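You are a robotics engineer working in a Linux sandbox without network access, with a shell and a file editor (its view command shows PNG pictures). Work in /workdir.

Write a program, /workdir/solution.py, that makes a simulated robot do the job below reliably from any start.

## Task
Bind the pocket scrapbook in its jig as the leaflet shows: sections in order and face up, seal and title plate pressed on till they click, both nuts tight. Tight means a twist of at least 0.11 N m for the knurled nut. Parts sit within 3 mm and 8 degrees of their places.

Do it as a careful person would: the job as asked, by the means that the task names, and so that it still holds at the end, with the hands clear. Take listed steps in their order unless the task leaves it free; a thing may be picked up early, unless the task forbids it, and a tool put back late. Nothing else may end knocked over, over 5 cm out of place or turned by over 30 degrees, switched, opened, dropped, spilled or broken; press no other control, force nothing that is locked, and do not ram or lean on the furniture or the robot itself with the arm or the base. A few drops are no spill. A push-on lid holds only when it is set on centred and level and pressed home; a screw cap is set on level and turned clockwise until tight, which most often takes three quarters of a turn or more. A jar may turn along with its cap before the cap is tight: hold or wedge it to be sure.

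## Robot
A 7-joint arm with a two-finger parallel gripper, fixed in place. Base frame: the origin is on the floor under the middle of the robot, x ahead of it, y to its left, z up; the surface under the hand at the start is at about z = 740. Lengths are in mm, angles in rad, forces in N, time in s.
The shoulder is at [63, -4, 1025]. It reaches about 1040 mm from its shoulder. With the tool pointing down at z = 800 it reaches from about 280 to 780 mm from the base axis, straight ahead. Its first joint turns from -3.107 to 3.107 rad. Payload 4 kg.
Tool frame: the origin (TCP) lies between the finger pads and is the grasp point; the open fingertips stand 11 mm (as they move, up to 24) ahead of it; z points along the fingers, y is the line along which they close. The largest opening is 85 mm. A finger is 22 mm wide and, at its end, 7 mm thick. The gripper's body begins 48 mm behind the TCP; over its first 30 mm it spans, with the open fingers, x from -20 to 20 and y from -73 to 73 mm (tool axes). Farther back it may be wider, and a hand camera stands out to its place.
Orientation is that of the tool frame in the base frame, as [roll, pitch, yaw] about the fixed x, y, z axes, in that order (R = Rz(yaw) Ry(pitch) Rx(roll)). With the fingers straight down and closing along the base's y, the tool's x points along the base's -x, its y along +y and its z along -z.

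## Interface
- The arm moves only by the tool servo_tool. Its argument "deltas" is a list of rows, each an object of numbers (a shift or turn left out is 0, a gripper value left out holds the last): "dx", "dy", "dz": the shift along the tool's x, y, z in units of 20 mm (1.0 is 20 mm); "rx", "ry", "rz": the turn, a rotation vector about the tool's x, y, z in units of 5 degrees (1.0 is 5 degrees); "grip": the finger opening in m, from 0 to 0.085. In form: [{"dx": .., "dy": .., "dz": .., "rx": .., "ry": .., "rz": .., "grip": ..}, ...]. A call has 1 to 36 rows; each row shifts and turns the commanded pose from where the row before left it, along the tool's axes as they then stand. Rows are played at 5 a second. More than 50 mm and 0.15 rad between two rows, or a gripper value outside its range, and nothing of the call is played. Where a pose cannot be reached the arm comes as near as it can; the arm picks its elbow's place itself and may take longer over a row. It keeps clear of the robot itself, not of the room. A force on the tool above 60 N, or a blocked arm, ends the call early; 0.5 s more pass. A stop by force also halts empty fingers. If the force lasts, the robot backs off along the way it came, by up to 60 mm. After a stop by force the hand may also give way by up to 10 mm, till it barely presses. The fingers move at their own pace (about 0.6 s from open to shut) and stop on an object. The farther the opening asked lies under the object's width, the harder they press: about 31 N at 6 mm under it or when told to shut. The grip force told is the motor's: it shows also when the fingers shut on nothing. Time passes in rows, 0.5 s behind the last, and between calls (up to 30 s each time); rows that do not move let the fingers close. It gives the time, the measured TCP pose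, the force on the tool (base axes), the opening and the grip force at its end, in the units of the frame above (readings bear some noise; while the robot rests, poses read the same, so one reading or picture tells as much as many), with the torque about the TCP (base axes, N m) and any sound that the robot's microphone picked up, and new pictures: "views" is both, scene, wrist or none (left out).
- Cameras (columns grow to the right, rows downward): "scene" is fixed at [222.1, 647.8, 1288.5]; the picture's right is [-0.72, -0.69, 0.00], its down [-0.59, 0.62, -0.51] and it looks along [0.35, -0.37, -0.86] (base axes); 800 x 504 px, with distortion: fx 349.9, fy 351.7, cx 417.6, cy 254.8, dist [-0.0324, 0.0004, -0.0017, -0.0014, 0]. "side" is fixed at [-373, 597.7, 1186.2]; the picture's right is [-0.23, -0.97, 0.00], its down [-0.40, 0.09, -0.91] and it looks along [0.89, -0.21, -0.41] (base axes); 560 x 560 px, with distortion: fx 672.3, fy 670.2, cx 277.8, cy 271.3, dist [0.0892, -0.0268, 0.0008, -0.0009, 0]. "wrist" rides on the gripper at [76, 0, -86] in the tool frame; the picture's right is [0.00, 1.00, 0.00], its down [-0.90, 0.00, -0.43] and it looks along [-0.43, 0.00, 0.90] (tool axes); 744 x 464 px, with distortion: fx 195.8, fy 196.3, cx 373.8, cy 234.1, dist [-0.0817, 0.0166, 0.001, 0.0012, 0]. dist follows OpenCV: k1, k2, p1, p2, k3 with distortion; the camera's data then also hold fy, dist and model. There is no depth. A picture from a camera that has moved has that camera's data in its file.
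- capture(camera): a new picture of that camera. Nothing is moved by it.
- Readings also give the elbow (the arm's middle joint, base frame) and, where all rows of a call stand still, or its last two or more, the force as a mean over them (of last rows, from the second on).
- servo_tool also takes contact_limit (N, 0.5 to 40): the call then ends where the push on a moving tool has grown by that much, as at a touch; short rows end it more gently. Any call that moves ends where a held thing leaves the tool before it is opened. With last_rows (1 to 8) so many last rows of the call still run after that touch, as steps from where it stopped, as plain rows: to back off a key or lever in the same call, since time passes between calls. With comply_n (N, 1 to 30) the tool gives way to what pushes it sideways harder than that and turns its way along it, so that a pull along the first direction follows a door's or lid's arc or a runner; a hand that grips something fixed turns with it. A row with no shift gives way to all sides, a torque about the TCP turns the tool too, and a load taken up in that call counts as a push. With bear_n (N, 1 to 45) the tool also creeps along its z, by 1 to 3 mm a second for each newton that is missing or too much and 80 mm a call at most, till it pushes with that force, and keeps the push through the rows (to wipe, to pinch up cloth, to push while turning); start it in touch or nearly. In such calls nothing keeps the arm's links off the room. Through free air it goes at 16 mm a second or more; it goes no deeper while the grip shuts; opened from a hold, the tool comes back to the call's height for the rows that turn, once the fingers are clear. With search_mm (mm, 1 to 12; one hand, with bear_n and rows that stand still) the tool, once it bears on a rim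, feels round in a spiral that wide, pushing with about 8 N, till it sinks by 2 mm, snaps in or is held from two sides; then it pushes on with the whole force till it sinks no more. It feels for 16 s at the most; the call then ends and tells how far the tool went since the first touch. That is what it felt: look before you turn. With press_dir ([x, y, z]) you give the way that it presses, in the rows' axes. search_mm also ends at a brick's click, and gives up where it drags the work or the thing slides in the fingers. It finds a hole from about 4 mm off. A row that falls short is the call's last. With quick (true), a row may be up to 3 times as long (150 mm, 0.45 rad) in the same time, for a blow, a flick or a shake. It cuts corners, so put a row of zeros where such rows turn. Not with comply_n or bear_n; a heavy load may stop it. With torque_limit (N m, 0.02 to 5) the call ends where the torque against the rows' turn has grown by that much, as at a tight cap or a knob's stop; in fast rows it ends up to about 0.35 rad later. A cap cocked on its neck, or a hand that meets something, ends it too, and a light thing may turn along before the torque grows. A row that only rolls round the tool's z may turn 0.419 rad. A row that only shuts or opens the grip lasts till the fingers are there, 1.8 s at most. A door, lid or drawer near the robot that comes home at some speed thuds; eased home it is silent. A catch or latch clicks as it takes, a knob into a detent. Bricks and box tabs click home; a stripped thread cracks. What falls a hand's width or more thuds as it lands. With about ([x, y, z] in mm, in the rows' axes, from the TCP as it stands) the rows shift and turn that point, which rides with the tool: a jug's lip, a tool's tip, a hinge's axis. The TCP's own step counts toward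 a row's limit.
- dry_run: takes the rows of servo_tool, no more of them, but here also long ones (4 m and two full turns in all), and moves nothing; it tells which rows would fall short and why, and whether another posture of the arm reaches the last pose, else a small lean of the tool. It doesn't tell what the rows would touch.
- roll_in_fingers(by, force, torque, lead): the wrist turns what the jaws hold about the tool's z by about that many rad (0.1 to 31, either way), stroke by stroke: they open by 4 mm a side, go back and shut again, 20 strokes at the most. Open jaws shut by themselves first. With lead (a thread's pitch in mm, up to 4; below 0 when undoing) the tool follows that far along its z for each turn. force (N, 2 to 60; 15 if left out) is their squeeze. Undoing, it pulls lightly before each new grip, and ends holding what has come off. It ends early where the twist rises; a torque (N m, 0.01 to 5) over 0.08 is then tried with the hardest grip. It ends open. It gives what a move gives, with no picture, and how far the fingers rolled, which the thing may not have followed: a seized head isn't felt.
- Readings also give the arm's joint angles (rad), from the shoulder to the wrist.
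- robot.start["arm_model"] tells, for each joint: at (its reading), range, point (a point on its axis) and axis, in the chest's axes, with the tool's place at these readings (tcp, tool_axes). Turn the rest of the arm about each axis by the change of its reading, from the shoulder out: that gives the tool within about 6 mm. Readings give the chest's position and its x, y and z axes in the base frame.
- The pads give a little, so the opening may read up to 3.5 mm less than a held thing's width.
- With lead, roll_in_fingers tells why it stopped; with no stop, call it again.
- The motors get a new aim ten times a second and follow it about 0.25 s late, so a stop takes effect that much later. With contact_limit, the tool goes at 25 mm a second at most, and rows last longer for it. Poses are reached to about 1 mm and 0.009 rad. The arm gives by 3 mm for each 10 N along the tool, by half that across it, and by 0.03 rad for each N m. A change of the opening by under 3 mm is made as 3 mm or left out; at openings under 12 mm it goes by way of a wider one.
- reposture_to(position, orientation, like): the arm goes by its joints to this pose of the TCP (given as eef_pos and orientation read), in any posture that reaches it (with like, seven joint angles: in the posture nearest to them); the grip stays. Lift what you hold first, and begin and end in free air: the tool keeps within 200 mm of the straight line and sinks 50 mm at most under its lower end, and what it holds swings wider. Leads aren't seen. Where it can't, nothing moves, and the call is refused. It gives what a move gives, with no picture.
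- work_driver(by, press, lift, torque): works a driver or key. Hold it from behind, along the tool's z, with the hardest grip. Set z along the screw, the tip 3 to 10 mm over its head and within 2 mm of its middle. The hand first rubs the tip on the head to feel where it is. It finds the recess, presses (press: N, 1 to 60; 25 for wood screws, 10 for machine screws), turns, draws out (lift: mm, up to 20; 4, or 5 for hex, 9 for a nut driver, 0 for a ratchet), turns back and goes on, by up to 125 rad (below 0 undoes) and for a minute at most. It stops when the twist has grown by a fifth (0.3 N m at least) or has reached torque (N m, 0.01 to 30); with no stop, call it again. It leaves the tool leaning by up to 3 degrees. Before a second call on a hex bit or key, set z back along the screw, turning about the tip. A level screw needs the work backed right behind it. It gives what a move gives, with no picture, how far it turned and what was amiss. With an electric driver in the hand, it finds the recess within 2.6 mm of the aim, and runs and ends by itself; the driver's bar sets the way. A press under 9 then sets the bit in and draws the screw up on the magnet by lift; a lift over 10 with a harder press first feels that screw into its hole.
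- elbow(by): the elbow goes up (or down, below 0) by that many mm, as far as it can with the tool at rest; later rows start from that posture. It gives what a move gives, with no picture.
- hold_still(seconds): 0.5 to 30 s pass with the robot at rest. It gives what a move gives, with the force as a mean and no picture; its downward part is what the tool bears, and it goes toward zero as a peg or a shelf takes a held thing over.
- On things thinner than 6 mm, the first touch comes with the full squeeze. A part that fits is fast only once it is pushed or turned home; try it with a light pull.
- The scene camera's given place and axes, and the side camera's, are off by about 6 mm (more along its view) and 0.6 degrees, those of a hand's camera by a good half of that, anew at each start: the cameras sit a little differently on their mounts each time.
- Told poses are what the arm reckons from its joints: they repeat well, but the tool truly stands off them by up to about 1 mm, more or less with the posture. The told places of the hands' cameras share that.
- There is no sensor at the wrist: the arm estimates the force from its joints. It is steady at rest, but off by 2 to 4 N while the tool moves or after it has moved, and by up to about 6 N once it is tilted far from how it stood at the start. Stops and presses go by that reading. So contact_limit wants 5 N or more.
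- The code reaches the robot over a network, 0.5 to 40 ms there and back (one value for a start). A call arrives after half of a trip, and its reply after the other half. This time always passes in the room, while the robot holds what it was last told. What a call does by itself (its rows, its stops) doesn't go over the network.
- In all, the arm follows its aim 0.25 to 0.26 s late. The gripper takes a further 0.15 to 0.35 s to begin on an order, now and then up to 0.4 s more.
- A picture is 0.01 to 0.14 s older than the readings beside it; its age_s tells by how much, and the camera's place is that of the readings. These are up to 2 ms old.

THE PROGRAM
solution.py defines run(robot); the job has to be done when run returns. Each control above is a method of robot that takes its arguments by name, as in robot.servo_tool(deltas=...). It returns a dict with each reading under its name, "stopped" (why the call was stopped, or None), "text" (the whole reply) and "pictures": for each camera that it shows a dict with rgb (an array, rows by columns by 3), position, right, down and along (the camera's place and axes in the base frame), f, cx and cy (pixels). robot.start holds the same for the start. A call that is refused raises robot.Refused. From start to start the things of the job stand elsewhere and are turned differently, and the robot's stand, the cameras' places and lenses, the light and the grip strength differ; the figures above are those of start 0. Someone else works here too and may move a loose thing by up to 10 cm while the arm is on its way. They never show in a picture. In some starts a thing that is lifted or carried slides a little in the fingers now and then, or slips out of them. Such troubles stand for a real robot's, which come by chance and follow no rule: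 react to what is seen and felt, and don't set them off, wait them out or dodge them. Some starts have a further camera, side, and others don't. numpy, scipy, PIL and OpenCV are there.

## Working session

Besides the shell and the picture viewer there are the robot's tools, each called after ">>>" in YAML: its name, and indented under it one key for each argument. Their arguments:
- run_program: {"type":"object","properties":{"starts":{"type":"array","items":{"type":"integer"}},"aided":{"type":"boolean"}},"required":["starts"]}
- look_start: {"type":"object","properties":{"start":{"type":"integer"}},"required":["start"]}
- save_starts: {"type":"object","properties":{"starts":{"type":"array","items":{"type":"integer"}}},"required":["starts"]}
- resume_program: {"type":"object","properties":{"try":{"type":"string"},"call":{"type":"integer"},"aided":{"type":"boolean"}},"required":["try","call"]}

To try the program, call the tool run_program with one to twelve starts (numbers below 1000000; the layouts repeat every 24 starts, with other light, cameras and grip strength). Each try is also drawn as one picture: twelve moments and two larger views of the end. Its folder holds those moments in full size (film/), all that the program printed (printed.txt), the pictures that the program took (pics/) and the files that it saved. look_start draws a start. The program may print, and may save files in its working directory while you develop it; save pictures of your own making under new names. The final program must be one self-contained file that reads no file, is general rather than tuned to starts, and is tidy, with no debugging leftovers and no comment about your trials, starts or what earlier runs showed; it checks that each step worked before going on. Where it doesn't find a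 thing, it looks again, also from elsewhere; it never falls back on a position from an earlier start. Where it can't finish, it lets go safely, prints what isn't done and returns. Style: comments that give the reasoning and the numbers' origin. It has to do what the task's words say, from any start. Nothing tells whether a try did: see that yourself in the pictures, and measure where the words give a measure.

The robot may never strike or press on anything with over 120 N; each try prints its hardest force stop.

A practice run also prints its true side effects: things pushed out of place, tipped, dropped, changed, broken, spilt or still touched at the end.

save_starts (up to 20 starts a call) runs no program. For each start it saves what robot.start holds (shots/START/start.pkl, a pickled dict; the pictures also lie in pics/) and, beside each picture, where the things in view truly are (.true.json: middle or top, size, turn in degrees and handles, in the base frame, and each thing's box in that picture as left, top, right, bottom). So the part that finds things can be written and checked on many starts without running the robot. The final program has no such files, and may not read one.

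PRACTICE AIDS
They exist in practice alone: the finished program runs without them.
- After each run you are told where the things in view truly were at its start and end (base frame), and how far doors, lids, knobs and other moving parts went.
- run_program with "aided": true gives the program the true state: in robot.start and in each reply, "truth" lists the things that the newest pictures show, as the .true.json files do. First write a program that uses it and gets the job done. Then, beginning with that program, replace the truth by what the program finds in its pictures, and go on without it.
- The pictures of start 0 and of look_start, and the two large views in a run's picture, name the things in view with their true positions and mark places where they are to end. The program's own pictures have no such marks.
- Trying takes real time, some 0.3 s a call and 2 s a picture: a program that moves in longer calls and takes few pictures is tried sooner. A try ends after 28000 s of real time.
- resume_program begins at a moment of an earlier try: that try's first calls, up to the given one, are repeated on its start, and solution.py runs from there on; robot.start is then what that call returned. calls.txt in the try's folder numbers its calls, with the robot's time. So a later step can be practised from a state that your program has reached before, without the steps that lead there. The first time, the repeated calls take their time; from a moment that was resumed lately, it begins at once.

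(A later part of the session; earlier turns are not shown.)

View /workdir/runs/088_start329/film.png

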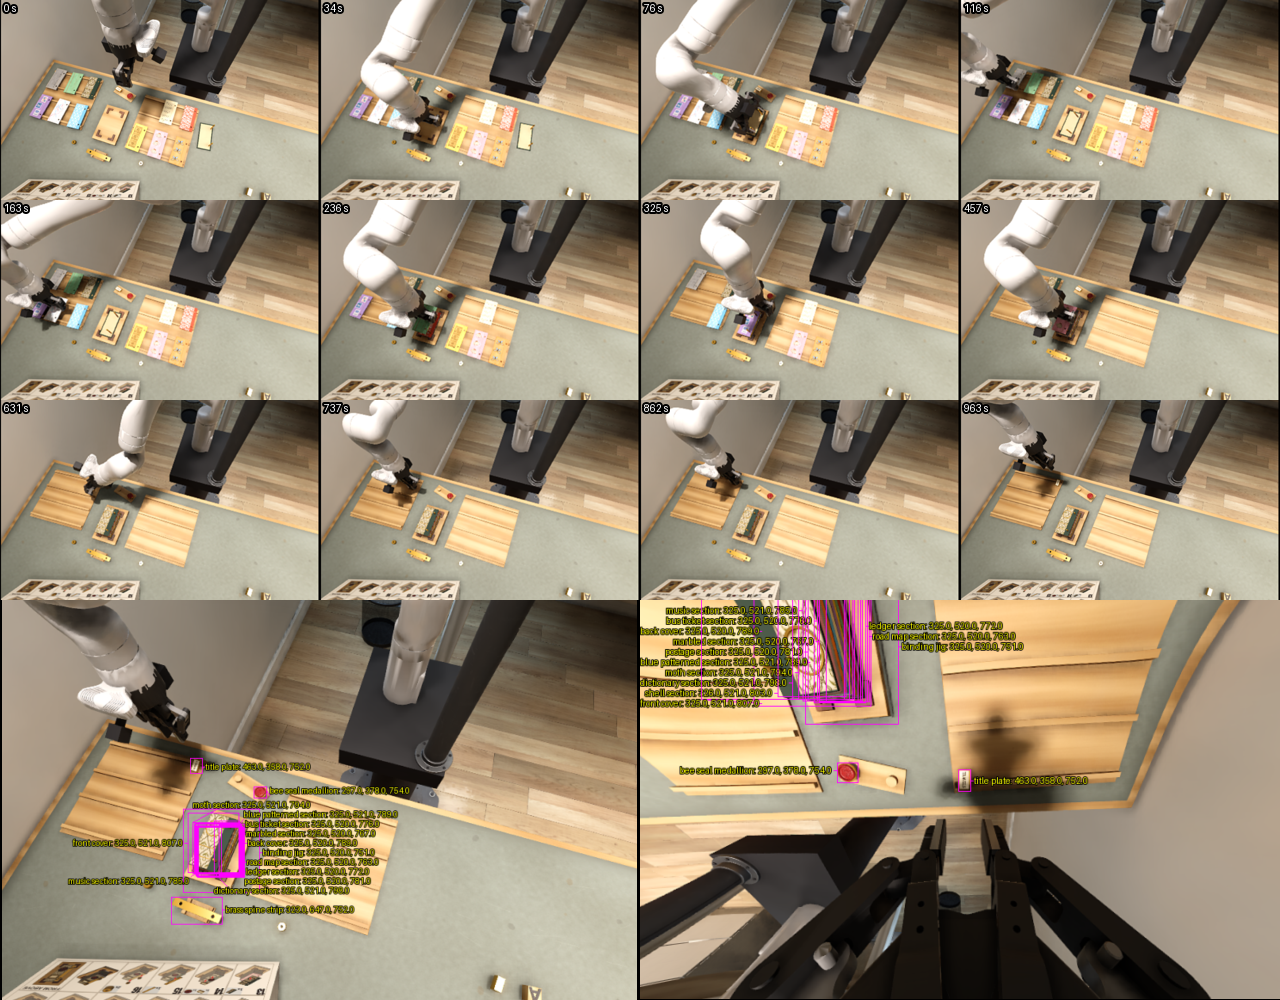

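```bash
cd /workdir; cp solution.py /tmp/solution_final_088.py; ls runs/088_start329 runs/088_start329/film | head -30; ls runs/088_start329/pics | tail -60 | grep png | tr '\n' ' '; awk 'NR>420 && NR%12==0' runs/088_start329/calls.txt | cut -c1-100 | tr '\n' ';'; grep -v "servo_tool\|capture" runs/088_start329/calls.txt | tail -30 | tr '\n' ';'; grep -n "can't get there" -B28 -A6 src/20_arm.py
```

```text
runs/088_start329:
calls.txt
film
film.png
pics
printed.txt
solution.py

runs/088_start329/film:
00_0s.png
01_34s.png
02_76s.png
03_116s.png
04_163s.png
05_236s.png
06_325s.png
07_457s.png
08_631s.png
09_737s.png
10_862s.png
11_963s.png
395_wrist.png 399_wrist.png 401_wrist.png 403_wrist.png 405_wrist.png 410_wrist.png 414_wrist.png 416_wrist.png 419_wrist.png 423_wrist.png 425_wrist.png 433_wrist.png 435_wrist.png 437_wrist.png 439_wrist.png 445_wrist.png 448_wrist.png 452_wrist.png 454_wrist.png 457_wrist.png 459_wrist.png 461_wrist.png 469_wrist.png 471_wrist.png 473_wrist.png 475_wrist.png 485_wrist.png 504_wrist.png 507_wrist.png 513_wrist.png 432 597.9 s servo_tool;444 615.1 s servo_tool;456 634.9 s servo_tool;468 650.7 s servo_tool;480 661.5 s elbow;492 672.7 s elbow;504 683.7 s elbow;516 694.9 s elbow;528 705.8 s servo_tool;540 716.5 s servo_tool;552 727.4 s servo_tool;564 738.9 s elbow;576 750.0 s elbow;588 761.6 s elbow;600 773.0 s elbow;612 785.0 s elbow;624 796.5 s elbow;636 807.6 s servo_tool;648 818.4 s servo_tool;660 829.5 s servo_tool;672 841.0 s elbow;684 852.1 s servo_tool;696 863.1 s servo_tool;708 874.5 s elbow;720 885.4 s elbow;732 896.6 s elbow;744 908.9 s servo_tool;756 921.0 s elbow;768 931.7 s elbow;780 942.7 s elbow;792 953.6 s elbow;758 922.6 s elbow;759 923.4 s elbow;762 926.3 s elbow;763 927.1 s elbow;764 928.0 s elbow;765 928.8 s elbow;767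 930.9 s elbow;768 931.7 s elbow;769 932.5 s elbow;770 933.3 s elbow;773 936.5 s elbow;774 937.3 s elbow;775 938.1 s elbow;776 938.9 s elbow;778 941.0 s elbow;779 941.8 s elbow;780 942.7 s elbow;781 943.5 s elbow;784 946.6 s elbow;785 947.4 s elbow;786 948.2 s elbow;787 949.0 s elbow;789 951.2 s elbow;790 952.0 s elbow;791 952.8 s elbow;792 953.6 s elbow;796 958.7 s elbow;797 959.5 s elbow;798 960.3 s elbow;799 961.2 s elbow;74-        self.opening, self.stopped = reply["opening"], reply.get("stopped") or ""
75-        self.strained = "out of reach" in reply.get("text", "")
76-        sounds = "".join(line for line in reply.get("text", "").splitlines() if line.startswith("heard"))
77-        self.clicked |= "snap" in sounds or "click" in sounds
78-
79-    def rows(self, poses):
80-        rows = []
81-        for before, after in zip([self.aim] + poses, poses):
82-            step = np.r_[before.local(after.p) / ROW_MM, turn_vector(before.R.T @ after.R) / ROW_RAD]
83-            rows.append(dict(zip(("dx", "dy", "dz", "rx", "ry", "rz"), map(float, step))))
84-        return rows
85-
86-    def play(self, poses, grip=None, **options):
87-        """Runs one row a pose. True if it ended at a touch that it was told to feel for."""
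88-        far = not options and max(np.linalg.norm(pose.p - self.aim.p) for pose in poses) > 60
89-        count = 6 if far and max(pose.tilt for pose in poses) > 0.15 else MOST_ROWS
90-        for first in range(0, len(poses), count):
91-            if far:
92-                self.raise_elbow()
93-            part = poses[first:first + count]
94-            rows = self.rows(part)
95-            if grip is not None:
96-                rows[0]["grip"] = float(np.clip(grip, 0, 85)) / 1000
97-            self.read(self.robot.servo_tool(deltas=rows, **options))
98-            self.aim = self.commanded([self.aim] + part, options)
99-            if self.stopped and options and "left the tool" not in self.stopped:
100-                return True
101-            if self.stopped or (self.strained and not alike(self.pose, part[-1], 5, 0.05)):
102:                raise Setback(self.stopped or "the arm can't get there")
103-        return False
104-
105-    def swivel(self):
106-        """The angle by which the elbow stands aside from its highest place."""
107-        axis = unit(self.pose((0, 0, -WRIST_TO_TCP)) - SHOULDER)
108-        aside, elbow = unit(np.cross(UP, axis)), self.reply["elbow"] - SHOULDER
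```

```bash
cd /workdir; python - <<'E'
import cv2,numpy as np
ns=[414,419,423,425,433,437,439,445,448,454,459,461,471,475,485,513]
t={l.split()[0]:l.split()[1] for l in open('runs/088_start329/calls.txt')}
ims=[]
for n in ns:
    im=cv2.resize(cv2.imread(f'runs/088_start329/pics/{n}_wrist.png'),None,fx=.65,fy=.65,interpolation=cv2.INTER_AREA)
    cv2.putText(im,f'{n} {t.get(str(n))}s',(5,20),0,0.7,(0,0,255),2); ims.append(im)
cv2.imwrite('view/a.png',np.vstack([np.hstack(ims[k:k+4]) for k in range(0,16,4)]))
E
cmp solution.py runs/088_start335/solution.py && echo same
```

```text
same
```

View /workdir/view/a.png

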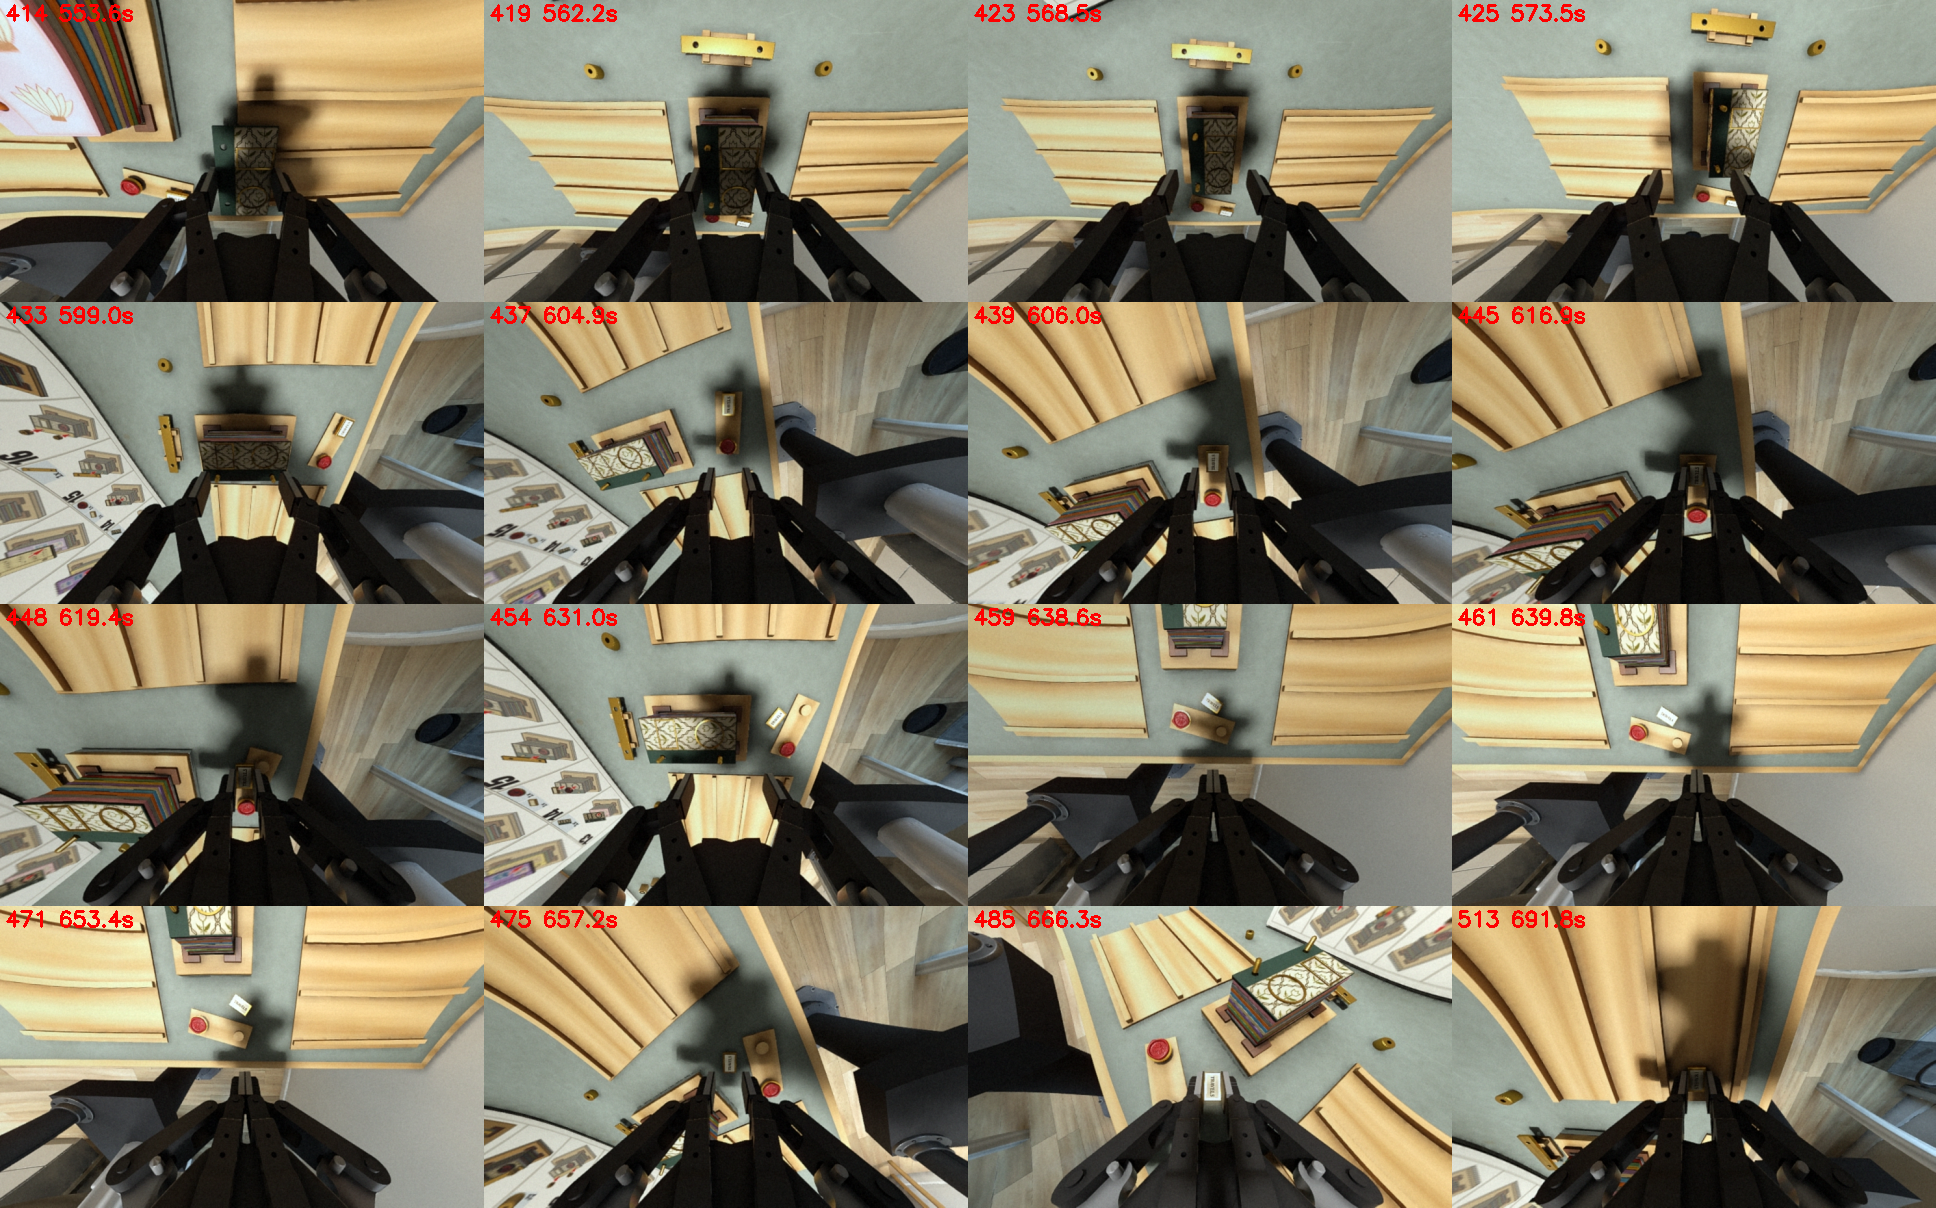

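View /workdir/runs/088_start335/film.png

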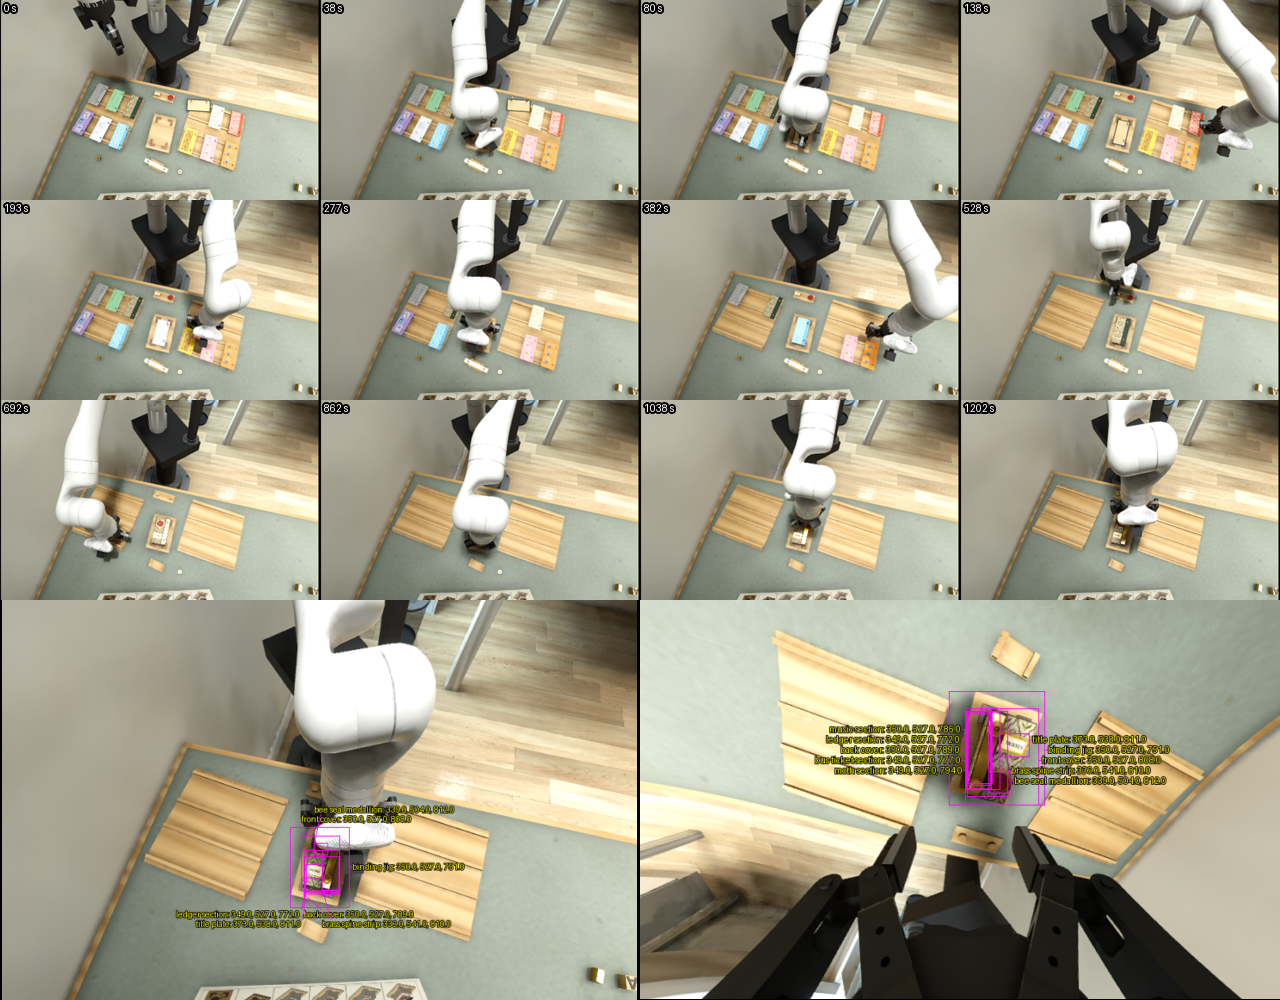

